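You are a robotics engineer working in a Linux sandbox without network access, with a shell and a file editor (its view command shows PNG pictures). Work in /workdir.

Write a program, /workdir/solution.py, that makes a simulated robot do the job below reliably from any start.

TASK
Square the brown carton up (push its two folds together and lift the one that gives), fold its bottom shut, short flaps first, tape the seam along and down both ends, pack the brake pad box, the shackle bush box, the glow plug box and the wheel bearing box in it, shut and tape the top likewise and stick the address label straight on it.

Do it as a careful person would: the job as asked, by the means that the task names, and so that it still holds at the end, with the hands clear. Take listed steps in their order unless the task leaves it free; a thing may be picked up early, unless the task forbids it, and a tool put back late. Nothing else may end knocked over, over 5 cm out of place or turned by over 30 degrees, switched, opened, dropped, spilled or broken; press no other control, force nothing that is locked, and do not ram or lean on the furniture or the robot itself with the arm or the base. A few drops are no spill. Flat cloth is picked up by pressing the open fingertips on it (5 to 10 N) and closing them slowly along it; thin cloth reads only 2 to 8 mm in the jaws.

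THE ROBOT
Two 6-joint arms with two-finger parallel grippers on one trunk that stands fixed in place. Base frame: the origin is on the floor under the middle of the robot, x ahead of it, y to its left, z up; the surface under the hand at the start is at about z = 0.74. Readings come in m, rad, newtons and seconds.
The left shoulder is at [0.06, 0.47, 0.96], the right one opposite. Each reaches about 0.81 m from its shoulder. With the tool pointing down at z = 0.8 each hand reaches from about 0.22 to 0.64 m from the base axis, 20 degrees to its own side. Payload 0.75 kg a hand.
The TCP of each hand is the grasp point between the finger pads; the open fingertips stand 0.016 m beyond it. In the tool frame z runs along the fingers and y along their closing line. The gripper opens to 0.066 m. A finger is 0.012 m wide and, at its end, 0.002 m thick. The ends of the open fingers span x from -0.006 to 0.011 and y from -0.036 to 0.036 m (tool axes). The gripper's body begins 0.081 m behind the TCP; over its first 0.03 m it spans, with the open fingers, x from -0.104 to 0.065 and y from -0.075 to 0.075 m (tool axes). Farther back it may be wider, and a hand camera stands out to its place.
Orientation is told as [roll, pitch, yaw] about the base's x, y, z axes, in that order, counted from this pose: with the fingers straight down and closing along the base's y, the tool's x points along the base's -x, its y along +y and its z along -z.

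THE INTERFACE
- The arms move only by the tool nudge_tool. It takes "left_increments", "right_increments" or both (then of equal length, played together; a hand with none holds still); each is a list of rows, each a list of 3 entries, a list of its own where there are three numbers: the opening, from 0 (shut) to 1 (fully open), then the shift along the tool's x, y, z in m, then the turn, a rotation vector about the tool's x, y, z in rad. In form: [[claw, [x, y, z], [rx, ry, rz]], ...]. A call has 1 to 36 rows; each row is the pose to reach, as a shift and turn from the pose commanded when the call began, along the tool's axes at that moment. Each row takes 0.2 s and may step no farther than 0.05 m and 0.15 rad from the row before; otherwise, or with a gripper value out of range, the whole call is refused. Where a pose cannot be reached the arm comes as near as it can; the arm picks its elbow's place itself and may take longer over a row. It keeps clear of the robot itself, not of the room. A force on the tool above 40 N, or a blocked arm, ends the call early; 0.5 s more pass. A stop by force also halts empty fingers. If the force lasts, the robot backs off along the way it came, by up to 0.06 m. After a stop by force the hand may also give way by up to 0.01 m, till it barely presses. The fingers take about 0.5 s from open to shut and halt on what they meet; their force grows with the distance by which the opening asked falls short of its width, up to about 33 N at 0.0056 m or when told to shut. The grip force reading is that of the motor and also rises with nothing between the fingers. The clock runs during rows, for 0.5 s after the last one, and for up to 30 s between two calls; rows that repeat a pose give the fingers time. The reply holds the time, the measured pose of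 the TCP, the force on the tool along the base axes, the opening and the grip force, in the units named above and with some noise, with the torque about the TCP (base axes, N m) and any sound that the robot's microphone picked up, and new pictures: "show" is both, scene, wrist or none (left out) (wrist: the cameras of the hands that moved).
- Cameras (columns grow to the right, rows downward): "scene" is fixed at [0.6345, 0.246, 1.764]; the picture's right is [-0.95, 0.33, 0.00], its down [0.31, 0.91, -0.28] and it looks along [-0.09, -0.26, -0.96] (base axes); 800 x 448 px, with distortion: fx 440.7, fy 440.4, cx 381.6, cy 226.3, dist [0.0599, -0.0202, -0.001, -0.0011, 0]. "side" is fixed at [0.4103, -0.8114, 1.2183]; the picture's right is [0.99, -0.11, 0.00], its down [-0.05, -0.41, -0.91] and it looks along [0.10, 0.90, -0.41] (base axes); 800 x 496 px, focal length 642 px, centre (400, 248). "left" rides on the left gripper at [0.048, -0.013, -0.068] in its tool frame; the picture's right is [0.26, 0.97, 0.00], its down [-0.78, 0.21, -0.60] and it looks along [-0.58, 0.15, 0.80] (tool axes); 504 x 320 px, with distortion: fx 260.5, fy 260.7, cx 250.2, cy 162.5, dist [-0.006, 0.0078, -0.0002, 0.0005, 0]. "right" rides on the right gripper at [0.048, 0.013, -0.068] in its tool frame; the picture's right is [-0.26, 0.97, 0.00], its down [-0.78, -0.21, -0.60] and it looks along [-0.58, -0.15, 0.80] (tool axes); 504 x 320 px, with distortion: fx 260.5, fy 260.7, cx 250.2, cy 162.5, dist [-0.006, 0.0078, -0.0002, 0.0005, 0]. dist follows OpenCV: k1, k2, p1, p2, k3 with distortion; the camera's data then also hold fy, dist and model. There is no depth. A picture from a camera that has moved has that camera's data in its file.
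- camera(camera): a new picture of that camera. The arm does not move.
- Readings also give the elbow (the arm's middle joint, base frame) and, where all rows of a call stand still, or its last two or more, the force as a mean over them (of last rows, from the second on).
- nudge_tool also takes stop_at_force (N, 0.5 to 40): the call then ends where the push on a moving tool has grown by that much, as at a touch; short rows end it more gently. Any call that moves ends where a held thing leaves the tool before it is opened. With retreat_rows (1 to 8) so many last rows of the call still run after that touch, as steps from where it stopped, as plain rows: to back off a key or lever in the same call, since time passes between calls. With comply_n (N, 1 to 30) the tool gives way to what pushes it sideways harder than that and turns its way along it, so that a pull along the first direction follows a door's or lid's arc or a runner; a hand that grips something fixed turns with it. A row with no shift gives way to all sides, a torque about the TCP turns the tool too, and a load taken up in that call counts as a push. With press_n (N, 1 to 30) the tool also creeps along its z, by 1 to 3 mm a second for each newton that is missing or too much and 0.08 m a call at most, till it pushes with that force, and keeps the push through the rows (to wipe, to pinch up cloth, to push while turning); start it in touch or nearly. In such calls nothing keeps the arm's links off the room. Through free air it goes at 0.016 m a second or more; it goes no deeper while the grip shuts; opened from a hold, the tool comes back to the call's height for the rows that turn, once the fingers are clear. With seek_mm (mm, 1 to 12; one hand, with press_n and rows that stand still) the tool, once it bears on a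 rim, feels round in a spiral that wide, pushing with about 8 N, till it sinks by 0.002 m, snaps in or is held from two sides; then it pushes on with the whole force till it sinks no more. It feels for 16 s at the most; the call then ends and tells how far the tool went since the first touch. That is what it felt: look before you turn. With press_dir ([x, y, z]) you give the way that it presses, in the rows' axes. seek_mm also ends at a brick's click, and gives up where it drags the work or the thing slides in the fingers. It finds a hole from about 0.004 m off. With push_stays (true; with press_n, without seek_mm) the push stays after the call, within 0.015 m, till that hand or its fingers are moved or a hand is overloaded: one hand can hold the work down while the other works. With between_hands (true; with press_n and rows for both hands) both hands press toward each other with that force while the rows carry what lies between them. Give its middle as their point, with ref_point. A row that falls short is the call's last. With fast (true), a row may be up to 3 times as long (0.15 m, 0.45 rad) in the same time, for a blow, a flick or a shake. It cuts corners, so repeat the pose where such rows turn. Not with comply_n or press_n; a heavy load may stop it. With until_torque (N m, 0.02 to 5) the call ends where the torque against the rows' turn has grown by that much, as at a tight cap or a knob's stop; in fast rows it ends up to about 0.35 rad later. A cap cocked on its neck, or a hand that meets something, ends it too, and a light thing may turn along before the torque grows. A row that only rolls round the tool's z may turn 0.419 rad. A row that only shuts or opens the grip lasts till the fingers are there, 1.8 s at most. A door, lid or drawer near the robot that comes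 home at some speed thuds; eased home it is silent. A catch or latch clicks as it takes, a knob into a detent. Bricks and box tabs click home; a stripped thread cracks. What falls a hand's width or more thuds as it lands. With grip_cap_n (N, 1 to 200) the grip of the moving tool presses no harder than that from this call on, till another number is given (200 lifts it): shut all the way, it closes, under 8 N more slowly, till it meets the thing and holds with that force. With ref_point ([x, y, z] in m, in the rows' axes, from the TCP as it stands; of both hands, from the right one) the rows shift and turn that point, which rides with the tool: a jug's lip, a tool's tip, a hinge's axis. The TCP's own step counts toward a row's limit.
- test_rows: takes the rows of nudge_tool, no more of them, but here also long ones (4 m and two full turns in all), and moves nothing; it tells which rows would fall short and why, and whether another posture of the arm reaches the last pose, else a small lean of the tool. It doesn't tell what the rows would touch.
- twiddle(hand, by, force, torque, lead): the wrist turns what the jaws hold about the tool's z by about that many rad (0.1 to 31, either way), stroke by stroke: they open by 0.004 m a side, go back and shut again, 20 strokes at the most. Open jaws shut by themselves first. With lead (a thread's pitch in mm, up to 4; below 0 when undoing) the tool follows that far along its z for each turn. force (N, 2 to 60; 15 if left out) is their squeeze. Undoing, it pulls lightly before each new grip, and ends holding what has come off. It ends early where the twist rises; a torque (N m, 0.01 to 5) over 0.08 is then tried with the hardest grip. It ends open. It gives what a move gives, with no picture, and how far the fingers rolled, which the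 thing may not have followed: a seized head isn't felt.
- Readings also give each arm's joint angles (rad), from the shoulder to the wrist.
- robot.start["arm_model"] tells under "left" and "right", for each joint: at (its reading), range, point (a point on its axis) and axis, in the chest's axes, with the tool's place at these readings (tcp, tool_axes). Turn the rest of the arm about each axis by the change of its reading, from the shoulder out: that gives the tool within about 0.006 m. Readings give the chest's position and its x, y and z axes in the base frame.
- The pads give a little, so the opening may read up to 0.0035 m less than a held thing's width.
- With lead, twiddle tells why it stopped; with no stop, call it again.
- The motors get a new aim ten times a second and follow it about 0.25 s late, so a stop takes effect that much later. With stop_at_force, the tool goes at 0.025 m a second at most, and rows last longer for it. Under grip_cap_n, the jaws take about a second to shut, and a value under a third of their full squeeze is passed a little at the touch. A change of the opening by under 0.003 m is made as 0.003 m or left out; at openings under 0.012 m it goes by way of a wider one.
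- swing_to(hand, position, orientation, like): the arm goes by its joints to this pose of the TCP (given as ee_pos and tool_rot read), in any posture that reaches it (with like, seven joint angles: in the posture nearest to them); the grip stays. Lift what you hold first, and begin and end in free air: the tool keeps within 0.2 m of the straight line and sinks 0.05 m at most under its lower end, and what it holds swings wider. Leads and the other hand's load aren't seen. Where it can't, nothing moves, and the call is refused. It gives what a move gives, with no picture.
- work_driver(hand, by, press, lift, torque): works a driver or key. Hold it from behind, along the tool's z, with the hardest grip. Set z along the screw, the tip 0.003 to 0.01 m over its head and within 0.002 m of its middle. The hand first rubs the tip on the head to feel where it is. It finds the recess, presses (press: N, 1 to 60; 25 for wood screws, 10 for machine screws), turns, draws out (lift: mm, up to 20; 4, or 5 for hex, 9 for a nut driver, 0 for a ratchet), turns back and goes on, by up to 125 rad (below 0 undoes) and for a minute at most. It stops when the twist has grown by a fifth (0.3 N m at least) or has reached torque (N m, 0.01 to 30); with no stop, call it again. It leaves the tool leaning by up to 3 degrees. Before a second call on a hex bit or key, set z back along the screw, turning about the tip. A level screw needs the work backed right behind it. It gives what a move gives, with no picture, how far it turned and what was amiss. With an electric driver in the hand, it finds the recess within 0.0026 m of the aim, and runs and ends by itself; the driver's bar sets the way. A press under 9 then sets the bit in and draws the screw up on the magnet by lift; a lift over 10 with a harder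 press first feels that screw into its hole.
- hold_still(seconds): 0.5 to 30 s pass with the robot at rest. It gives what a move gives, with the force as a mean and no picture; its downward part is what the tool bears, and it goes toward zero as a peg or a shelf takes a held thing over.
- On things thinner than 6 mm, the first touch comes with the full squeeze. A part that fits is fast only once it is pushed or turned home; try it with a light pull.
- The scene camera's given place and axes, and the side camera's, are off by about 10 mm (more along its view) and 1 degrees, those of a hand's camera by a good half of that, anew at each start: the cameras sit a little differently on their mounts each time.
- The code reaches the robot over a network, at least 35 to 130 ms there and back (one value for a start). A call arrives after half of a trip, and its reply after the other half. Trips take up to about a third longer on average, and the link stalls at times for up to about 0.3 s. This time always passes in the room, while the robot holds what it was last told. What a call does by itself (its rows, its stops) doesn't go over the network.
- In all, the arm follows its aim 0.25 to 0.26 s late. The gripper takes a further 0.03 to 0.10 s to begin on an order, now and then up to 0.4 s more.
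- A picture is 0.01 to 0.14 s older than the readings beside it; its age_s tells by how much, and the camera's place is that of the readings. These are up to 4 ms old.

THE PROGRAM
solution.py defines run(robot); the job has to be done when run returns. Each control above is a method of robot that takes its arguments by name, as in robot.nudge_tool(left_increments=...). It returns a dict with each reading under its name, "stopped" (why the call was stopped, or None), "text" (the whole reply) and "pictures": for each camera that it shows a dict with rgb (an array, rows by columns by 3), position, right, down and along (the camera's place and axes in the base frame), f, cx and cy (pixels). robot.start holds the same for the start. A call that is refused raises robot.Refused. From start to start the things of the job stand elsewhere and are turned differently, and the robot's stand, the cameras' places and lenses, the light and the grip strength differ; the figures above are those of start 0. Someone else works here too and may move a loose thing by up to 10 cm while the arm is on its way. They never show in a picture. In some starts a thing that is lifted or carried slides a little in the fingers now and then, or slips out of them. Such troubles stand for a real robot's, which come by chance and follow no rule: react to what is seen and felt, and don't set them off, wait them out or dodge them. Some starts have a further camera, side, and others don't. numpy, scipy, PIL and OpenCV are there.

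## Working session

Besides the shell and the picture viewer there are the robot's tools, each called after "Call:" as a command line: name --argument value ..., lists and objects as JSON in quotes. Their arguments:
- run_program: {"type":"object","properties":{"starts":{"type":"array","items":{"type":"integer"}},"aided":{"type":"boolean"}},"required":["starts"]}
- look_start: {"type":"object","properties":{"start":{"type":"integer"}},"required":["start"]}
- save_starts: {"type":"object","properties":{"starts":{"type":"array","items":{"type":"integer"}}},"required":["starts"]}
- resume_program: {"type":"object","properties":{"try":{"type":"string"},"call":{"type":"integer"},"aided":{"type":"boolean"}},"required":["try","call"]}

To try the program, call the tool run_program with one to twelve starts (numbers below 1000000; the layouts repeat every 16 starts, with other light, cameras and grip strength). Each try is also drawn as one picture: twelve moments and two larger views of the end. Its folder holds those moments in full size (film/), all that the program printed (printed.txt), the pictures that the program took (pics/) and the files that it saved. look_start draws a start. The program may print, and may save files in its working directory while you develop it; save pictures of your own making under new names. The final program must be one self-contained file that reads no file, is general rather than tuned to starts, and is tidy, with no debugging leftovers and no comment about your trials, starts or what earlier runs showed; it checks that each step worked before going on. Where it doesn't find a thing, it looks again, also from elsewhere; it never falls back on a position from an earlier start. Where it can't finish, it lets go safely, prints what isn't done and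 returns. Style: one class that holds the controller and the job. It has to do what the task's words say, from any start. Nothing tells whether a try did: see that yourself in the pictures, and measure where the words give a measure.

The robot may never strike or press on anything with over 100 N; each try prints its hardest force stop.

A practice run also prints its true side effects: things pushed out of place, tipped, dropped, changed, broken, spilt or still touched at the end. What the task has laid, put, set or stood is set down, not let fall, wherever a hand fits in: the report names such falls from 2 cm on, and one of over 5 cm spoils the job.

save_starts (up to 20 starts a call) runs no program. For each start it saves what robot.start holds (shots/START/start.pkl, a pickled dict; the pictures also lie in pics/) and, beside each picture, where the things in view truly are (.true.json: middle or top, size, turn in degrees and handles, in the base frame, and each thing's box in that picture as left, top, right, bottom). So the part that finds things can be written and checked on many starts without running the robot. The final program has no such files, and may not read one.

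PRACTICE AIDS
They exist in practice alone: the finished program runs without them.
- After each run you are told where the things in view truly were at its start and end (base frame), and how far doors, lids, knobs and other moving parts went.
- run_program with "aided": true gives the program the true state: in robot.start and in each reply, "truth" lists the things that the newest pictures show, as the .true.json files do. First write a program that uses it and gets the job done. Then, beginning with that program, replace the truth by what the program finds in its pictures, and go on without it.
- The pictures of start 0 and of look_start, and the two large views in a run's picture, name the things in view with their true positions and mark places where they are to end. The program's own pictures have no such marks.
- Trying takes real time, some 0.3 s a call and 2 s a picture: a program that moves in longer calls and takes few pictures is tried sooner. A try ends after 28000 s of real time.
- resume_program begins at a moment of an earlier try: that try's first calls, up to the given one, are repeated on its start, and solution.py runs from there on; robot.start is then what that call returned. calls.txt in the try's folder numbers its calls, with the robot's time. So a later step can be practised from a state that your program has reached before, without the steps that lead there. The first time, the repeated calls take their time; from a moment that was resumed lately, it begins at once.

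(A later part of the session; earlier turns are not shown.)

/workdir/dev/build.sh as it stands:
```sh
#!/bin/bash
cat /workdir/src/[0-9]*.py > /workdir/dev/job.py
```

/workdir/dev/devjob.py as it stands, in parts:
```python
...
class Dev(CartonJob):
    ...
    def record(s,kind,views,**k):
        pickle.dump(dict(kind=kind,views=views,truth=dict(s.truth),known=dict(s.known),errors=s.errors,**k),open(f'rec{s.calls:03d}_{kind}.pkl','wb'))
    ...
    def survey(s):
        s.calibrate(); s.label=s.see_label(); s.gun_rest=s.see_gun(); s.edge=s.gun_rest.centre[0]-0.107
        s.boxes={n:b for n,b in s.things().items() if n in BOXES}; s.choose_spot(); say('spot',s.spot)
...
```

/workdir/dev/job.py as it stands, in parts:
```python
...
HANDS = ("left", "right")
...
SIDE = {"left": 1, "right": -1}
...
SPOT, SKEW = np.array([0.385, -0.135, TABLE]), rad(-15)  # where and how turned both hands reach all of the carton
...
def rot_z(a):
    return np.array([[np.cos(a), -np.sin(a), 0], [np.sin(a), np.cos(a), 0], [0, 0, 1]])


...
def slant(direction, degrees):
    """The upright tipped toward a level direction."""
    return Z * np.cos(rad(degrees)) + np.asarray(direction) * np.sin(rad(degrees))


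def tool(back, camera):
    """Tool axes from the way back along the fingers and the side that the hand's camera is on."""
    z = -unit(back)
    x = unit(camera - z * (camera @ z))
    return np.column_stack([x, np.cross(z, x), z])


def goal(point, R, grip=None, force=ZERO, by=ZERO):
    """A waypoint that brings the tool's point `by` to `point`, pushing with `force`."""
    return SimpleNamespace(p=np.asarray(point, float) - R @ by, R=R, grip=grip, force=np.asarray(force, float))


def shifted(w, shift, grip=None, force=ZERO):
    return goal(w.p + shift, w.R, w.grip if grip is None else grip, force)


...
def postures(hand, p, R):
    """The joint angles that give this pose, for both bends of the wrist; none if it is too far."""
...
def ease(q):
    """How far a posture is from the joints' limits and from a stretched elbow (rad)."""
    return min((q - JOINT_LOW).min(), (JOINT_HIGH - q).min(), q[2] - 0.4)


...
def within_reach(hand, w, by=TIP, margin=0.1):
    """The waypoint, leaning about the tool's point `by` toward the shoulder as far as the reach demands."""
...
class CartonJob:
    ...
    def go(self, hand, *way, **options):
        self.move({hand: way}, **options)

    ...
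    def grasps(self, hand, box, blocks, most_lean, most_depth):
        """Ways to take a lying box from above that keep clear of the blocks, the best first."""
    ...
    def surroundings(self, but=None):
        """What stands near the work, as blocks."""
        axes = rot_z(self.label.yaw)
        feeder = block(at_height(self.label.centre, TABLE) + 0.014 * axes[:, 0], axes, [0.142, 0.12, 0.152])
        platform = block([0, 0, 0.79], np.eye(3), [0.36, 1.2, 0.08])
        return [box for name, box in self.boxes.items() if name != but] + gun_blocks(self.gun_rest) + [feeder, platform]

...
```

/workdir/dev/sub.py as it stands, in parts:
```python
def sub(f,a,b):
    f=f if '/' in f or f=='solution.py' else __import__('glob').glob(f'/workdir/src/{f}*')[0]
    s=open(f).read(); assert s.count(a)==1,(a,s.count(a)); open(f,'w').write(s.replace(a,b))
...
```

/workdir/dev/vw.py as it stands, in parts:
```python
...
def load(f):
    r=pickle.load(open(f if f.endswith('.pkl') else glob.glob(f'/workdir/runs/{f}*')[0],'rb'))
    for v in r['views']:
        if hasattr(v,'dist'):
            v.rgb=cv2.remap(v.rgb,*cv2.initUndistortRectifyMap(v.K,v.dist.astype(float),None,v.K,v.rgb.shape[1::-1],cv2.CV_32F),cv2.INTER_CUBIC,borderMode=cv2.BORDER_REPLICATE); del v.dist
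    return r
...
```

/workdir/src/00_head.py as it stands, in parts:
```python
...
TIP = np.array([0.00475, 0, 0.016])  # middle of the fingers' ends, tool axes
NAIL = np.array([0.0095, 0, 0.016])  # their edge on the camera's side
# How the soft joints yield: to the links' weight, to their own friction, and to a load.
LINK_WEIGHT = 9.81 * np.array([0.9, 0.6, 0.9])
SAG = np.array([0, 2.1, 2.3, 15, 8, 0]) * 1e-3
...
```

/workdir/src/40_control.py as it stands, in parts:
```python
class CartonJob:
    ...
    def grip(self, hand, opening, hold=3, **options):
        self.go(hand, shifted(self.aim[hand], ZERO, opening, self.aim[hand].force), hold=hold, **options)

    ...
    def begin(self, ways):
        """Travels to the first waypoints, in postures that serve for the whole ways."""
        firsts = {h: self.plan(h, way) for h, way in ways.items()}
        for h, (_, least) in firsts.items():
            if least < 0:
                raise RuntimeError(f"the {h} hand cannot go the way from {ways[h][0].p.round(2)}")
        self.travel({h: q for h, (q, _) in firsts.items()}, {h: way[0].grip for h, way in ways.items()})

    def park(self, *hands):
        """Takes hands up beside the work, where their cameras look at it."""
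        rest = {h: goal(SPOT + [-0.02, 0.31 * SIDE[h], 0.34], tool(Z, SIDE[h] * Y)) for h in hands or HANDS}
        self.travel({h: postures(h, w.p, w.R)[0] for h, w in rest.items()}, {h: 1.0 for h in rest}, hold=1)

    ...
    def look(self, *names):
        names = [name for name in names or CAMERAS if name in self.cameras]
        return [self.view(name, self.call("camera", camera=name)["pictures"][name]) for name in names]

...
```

```bash
cd /workdir && ls runs/118_start9/*.pkl | xargs -n1 basename | tr '\n' ' '; cat > dev/full.py <<'E'
import sys; sys.path.insert(0,'/workdir/dev')
from vw import *
r=load(sys.argv[1]); idx=[int(a) for a in sys.argv[2:]] or range(len(r['views']))
ims=[cv2.resize(r['views'][i].rgb[:,:,::-1],(640,400)) for i in idx]
ims+=[ims[0]*0]*(len(ims)%2)
cv2.imwrite('/workdir/v/m.png',np.vstack([np.hstack(ims[i:i+2]) for i in range(0,len(ims),2)]))
E
python3 dev/full.py $(ls runs/118_start9/rec*boxes.pkl | head -1); cat dev/ortho.py; cat dev/dry2.py
```

```text
rec038_survey.pkl rec042_flat.pkl rec054_peek.pkl rec056_peek.pkl rec058_peek.pkl rec060_peek.pkl rec062_peek.pkl rec064_peek.pkl rec067_peek.pkl rec069_peek.pkl rec076_tube.pkl rec080_peek.pkl rec088_upturned.pkl rec093_peek.pkl rec100_upturned.pkl rec106_peek.pkl rec116_peek.pkl rec123_upturned.pkl rec136_upturned.pkl rec141_peek.pkl rec148_upturned.pkl rec153_gun.pkl rec163_held.pkl rec167_peek.pkl rec169_peek.pkl rec171_peek.pkl rec173_peek.pkl rec175_peek.pkl rec183_peek.pkl rec185_peek.pkl rec187_peek.pkl rec189_peek.pkl rec191_peek.pkl rec193_peek.pkl rec195_peek.pkl rec209_upturned.pkl rec216_peek.pkl rec219_peek.pkl rec225_peek.pkl rec232_upright.pkl rec237_peek.pkl rec244_upright.pkl rec253_upright.pkl rec257_boxes.pkl rec261_peek.pkl rec266_peek.pkl rec274_boxes.pkl rec278_peek.pkl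 rec283_peek.pkl rec290_boxes.pkl rec294_peek.pkl rec300_peek.pkl rec308_boxes.pkl rec312_peek.pkl rec317_peek.pkl rec324_boxes.pkl rec329_peek.pkl rec334_peek.pkl rec342_boxes.pkl rec346_peek.pkl rec351_peek.pkl rec358_boxes.pkl rec362_peek.pkl state132.pkl state205.pkl state253.pkl state38.pkl state84.pkl import sys; sys.path.insert(0,'/workdir/dev')
from devjob import *
def proj(v,P):
    p,R=v.pose; L=(np.asarray(P,float).reshape(-1,3)-p)@R; L[L[:,2]<0.02]=[99,99,1]
    return cv2.projectPoints(L,np.zeros(3),np.zeros(3),v.K,getattr(v,'dist',np.zeros(5)))[0][:,0]
def ortho(v,z,x0,x1,y0,y1,res=0.001,gam=0.6,step=0.05):
    xs=np.arange(x1,x0,-res); ys=np.arange(y1,y0,-res); G=np.stack(np.meshgrid(xs,ys,[z],indexing='ij'),-1).reshape(-1,3)
    uv=proj(v,G).reshape(len(xs),len(ys),2).astype(np.float32); im=cv2.remap(v.rgb[:,:,::-1],uv[...,0],uv[...,1],cv2.INTER_CUBIC)
    im=(255*(im/255.)**gam).astype(np.uint8)
    for x in np.arange(np.ceil(x0/step)*step,x1,step): r=min(len(xs)-1,int((x1-x)/res)); im[r,::6]=(0,255,255); cv2.putText(im,f'{x:.2f}',(0,r),0,0.4,(0,255,255))
    for y in np.arange(np.ceil(y0/step)*step,y1,step): c=min(len(ys)-1,int((y1-y)/res)); im[::6,c]=(0,255,255); cv2.putText(im,f'{y:.2f}',(c,10),0,0.4,(0,255,255))
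    return im
if __name__=='__main__':
    V=pickle.load(open('/workdir/runs/100_start12/rec452_closed.pkl','rb'))['views']
    cv2.imwrite('/workdir/v/m.png',np.vstack([ortho(v,0.83,0,0.3,-0.7,0.7,0.001,0.45) for v in V]))
import sys,time; sys.path.insert(0,'/workdir/dev')
import devjob
from devjob import *
from lay import truth,flat
src=open('/workdir/dev/dry.py').read(); exec(src[src.index('class Fake'):src.index('f=Fake()')])
ROLL=[(0.53,-0.385),(0.51,-0.515),(0.48,-0.43),(0.50,-0.375),(0.50,-0.53),(0.495,-0.44),(0.445,-0.44),(0.54,-0.385),(0.51,-0.445),(0.485,-0.49),(0.505,-0.445),(0.445,-0.52),(0.496,-0.377),(0.51,-0.44),(0.515,-0.46),(0.46,-0.48)]
devjob.say=lambda *a:None
class Fk(Fake):
    def put(s,h,p,R,tag):
        q=nearest_posture(h,p,R,s.q[h]); s.p[h]=(p,R); j=s.j
        fn=[f.name for f in traceback.extract_stack() if f.filename.endswith('/job.py') and f.name not in('play','move','go','grip','do','call','swing','<lambda>','<genexpr>')]
        key='.'.join(fn[1:][-2:] if fn[-1] not in('travel','begin') else fn[-3:])+':'+h[0]
        if q is None: s.bad[key+' REACH']=p.round(2); return
        if ease(q)<0.02 or (tag!='swing' and np.abs(q-s.q[h]).max()>0.6): s.bad[key+' LIMIT']=q.round(2)
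        s.q[h]=q
        if hasattr(j,'spot'):
            P=p+hand_points(0.066*s.g[h])@R.T; B=dict(j.boxes); S=j.surroundings(); B.update(feeder=S[-2],plat=S[-1]); B.pop(j.cur,None)
            if 'gun' not in key and 'tape' not in key: B.update({f'gun{i}':S[-8+i] for i in range(6)})
            if 'label' in key: B.pop('feeder')
            for n,b in B.items():
                c=clearance(P,[b]); k=key+' '+(n[:3] if n[:3]=='gun' else n[:6])
                if c<0.006: s.bad[k]=min(s.bad.get(k,9),round(c*1000))
class D(Dev):
    cur=None
    def peek(s):pass
    def pushing_place(s,f):
        t=time.time(); r=super().pushing_place(f); s.log.append(f'[{(r.centre-f.centre)[:2]} yaw {np.degrees(f.yaw):.0f}>{np.degrees(r.yaw):.0f} {r.push:.0f}N {time.time()-t:.0f}s]'); return r
    def pose(s,h): return (s.aim[h].p,s.aim[h].R) if hasattr(s,'aim') else super().pose(h)
    def save(s):pass
    def look(s,*a):return []
    def see(s,k):pass
    def record(s,*a,**k):pass
    def calibrate(s): s.park()
    def gun_true(s): return None
    def find_flat(s):
        LF,u=flat(s.known); return NS(centre=at_height(LF-0.185*u,TABLE),yaw=np.arctan2(-u[0],u[1]))
    def find_tube(s,place): return NS(centre=place,yaw=0.)
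    def find_carton(s,state,place,yaw):
        s.carton=NS(centre=place,yaw=wrap(yaw)); return s.carton
    def find_boxes(s): return s.boxes
    def move_box(s,n):
        s.cur=n; t=time.time(); r=super().move_box(n); s.cur=None; return r
    def pick(s,g,h): s.h=g.hand; super().pick(g,h)
    def moved(s,n,place,packed):
        s.boxes[n]=place; super().moved(n,place,packed)
for L in map(int,sys.argv[1:] or range(16)):
    f=Fk(); f.bad={}; j=f.j=D(f); j.known=truth(L); j.log=[]; j.quiet=True
    j.known['red tape gun']=dict(handles=[[ROLL[L][0]-0.125,ROLL[L][1]-0.03,0.769]],yaw=2,centre=ZERO,size=ZERO)
    try: j.all()
    except RuntimeError as e: print('  FAIL',e,[f.name for f in traceback.extract_tb(e.__traceback__)][2:5])
    print(L,'spot',j.spot[:2],'t%.0f'%f.t,*j.log,{k:v for k,v in f.bad.items() if not('plat' in k and v>=0)},flush=True)
```

View /workdir/v/m.png

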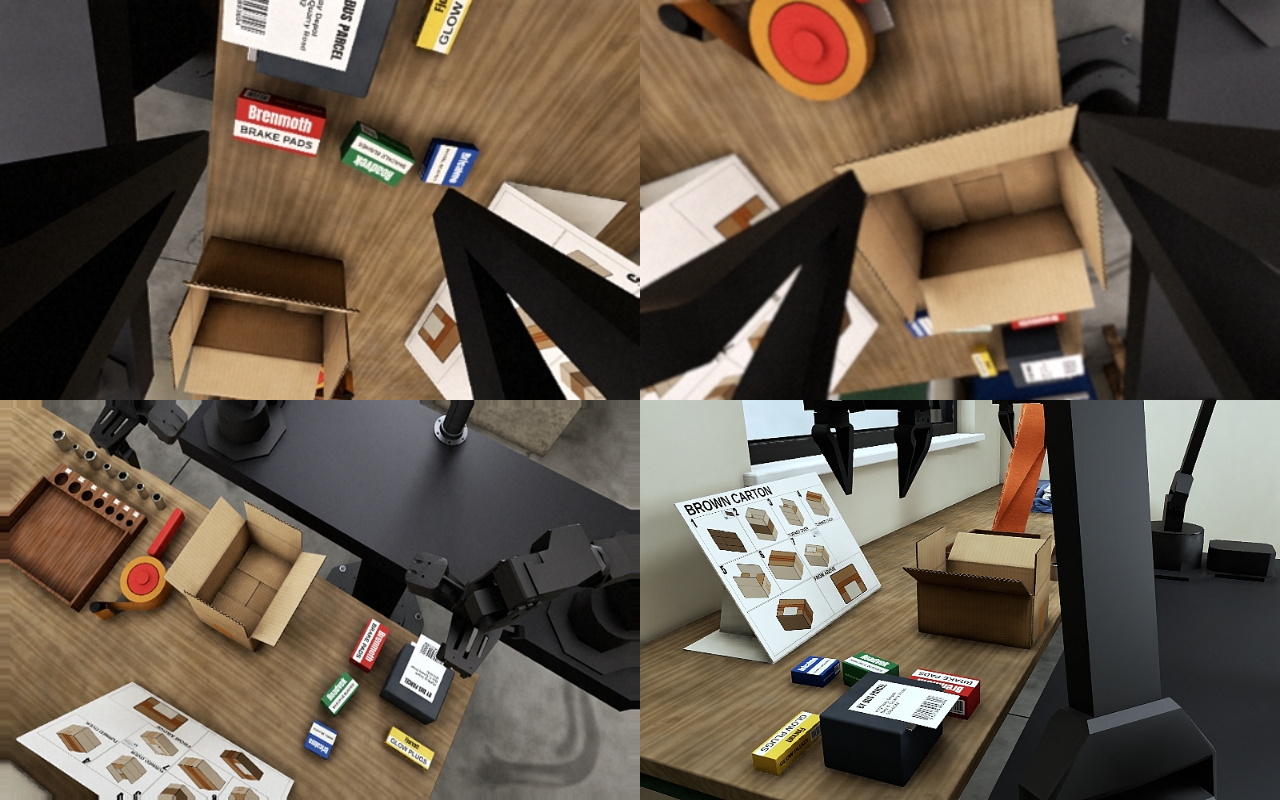

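```bash
cd /workdir && python3 - <<'E'
import sys; sys.path.insert(0,'dev')
from sub import *
sub('00','''NAIL = np.array([0.0095, 0, 0.016])  # their edge on the camera's side
''','''NAIL = np.array([0.0095, 0, 0.016])  # their edge on the camera's side
EYE, GAZE = np.array([0.048, 0, -0.068]), np.array([-0.5, 0, 0.866])  # a hand's camera, and where it sees best
''')
sub('10','''def shifted(w''','''def watching(point, out, lean, distance):
    """A waypoint from which a hand's camera, standing off toward `out`, looks at a point."""
    return goal(point, tool(slant(out, lean), out), 1.0, by=EYE + distance * GAZE)


def shifted(w''')
sub('40','''        rest = {h: goal(SPOT + [-0.02, 0.31 * SIDE[h], 0.34], tool(Z, SIDE[h] * Y)) for h in hands or HANDS}
''','''        rest = {h: watching(SPOT + [-0.01, 0, 0.11], SIDE[h] * Y, 16, 0.47) for h in hands or HANDS}
''')
E
bash dev/build.sh; cat dev/sub.py; python3 - <<'E'
import sys; sys.path.insert(0,'/workdir/dev')
from devjob import *
for h in HANDS:
    w=watching(SPOT + [-0.01, 0, 0.11], SIDE[h] * Y, 16, 0.47); print(h,w.p,postures(h,w.p,w.R))
for out in (Y,rot_z(0.5)@Y,rot_z(1)@Y,-X):
  for lean in (-15,0,10):
    w=watching([0.45,0.14,0.76],out,lean,0.45); print(out,lean,w.p,[ (q,round(ease(q),2)) for q in postures('left',w.p,w.R)[:1]])
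E
```

```text
def sub(f,a,b):
    f=f if '/' in f or f=='solution.py' else __import__('glob').glob(f'/workdir/src/{f}*')[0]
    s=open(f).read(); assert s.count(a)==1,(a,s.count(a)); open(f,'w').write(s.replace(a,b))
def between(f,a,b,new):
    f=f if '/' in f else __import__('glob').glob(f'/workdir/src/{f}*')[0]
    s=open(f).read(); i=s.index(a); j=s.index(b,i+1) if b else len(s); open(f,'w').write(s[:i]+new+s[j:])
left [0.375 0.138 1.124] [array([ 0.721,  0.241,  1.062,  0.209,  1.65 , -0.814]), array([ 0.721,  0.241,  1.062, -2.932, -1.65 ,  2.328])]
right [ 0.375 -0.408  1.124] [array([ 0.021, -0.134,  1.534,  0.283,  1.729, -1.503]), array([ 0.021, -0.134,  1.534, -2.859, -1.729,  1.639])]
[0. 1. 0.] -15 [0.45  0.228 1.117] [(array([ 0.646,  0.62 ,  0.465, -0.259,  2.201, -1.063]), np.float64(-0.0))]
[0. 1. 0.] 0 [0.45  0.317 1.082] [(array([ 0.374,  0.212,  1.223, -0.   ,  1.707, -1.197]), np.float64(0.49))]
[0. 1. 0.] 10 [0.45  0.37  1.046] [(array([ 0.166,  0.12 ,  1.477,  0.172,  1.516, -1.412]), np.float64(0.68))]
[-0.479  0.878  0.   ] -15 [0.408 0.217 1.117] [(array([ 0.675,  0.526,  0.632, -0.126,  2.222, -0.46 ]), np.float64(-0.02))]
[-0.479  0.878  0.   ] 0 [0.365 0.295 1.082] [(array([ 0.52 , -0.026,  1.53 , -0.   ,  1.637, -0.551]), np.float64(0.56))]
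[-0.479  0.878  0.   ] 10 [0.34  0.342 1.046] [(array([ 0.355, -0.258,  1.905,  0.117,  1.364, -0.732]), np.float64(0.83))]
[-0.841  0.54   0.   ] -15 [0.376 0.187 1.117] [(array([0.712, 0.511, 0.659, 0.046, 2.23 , 0.165]), np.float64(-0.03))]
[-0.841  0.54   0.   ] 0 [0.301 0.236 1.082] [(array([ 0.771, -0.077,  1.589, -0.   ,  1.63 ,  0.201]), np.float64(0.57))]
[-0.841  0.54   0.   ] 10 [0.256 0.264 1.046] [(array([ 0.841, -0.357,  1.992, -0.048,  1.338,  0.277]), np.float64(0.86))]
[-1. -0. -0.] -15 [0.362 0.14  1.117] [(array([0.75 , 0.577, 0.543, 0.221, 2.203, 0.865]), np.float64(-0.0))]
[-1. -0. -0.] 0 [0.273 0.14  1.082] [(array([ 0.998,  0.116,  1.353, -0.   ,  1.672,  0.998]), np.float64(0.53))]
[-1. -0. -0.] 10 [0.22  0.14  1.046] [(array([ 1.208, -0.022,  1.654, -0.164,  1.448,  1.223]), np.float64(0.75))]
```

```bash
cd /workdir && cat > solution.py <<'E'
import sys; sys.path.insert(0,'/workdir/dev')
from devjob import *
def run(robot):
    j=Dev(robot); j.showcams=(); j.survey(); j.quiet=True
    j.record('flat',j.look())
    j.begin({'left':[watching([0.45,0.14,0.76],Y,0,0.45)],'right':[watching(j.gun_rest.centre+0.09*X,-Y,0,0.3)]}); j.grip('left',1,hold=1)
    j.record('over',j.look())
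    j.begin({'left':[watching(j.label.centre,Y,0,0.28)]}); j.grip('left',1,hold=1)
    j.record('label',j.look('left')); j.park('right')
    for name,box in j.boxes.items():
        for g in j.grasps('left',box,j.surroundings(name),45,0.024):
            top=within_reach('left',shifted(g.way[0],(0.92-g.way[0].p[2])*Z))
            j.begin({'left':[top]+g.way}); j.go('left',g.way[0],hold=1); j.record('close',j.look('left'),name=name); j.go('left',top); break
E
```

```text
(no output)
```

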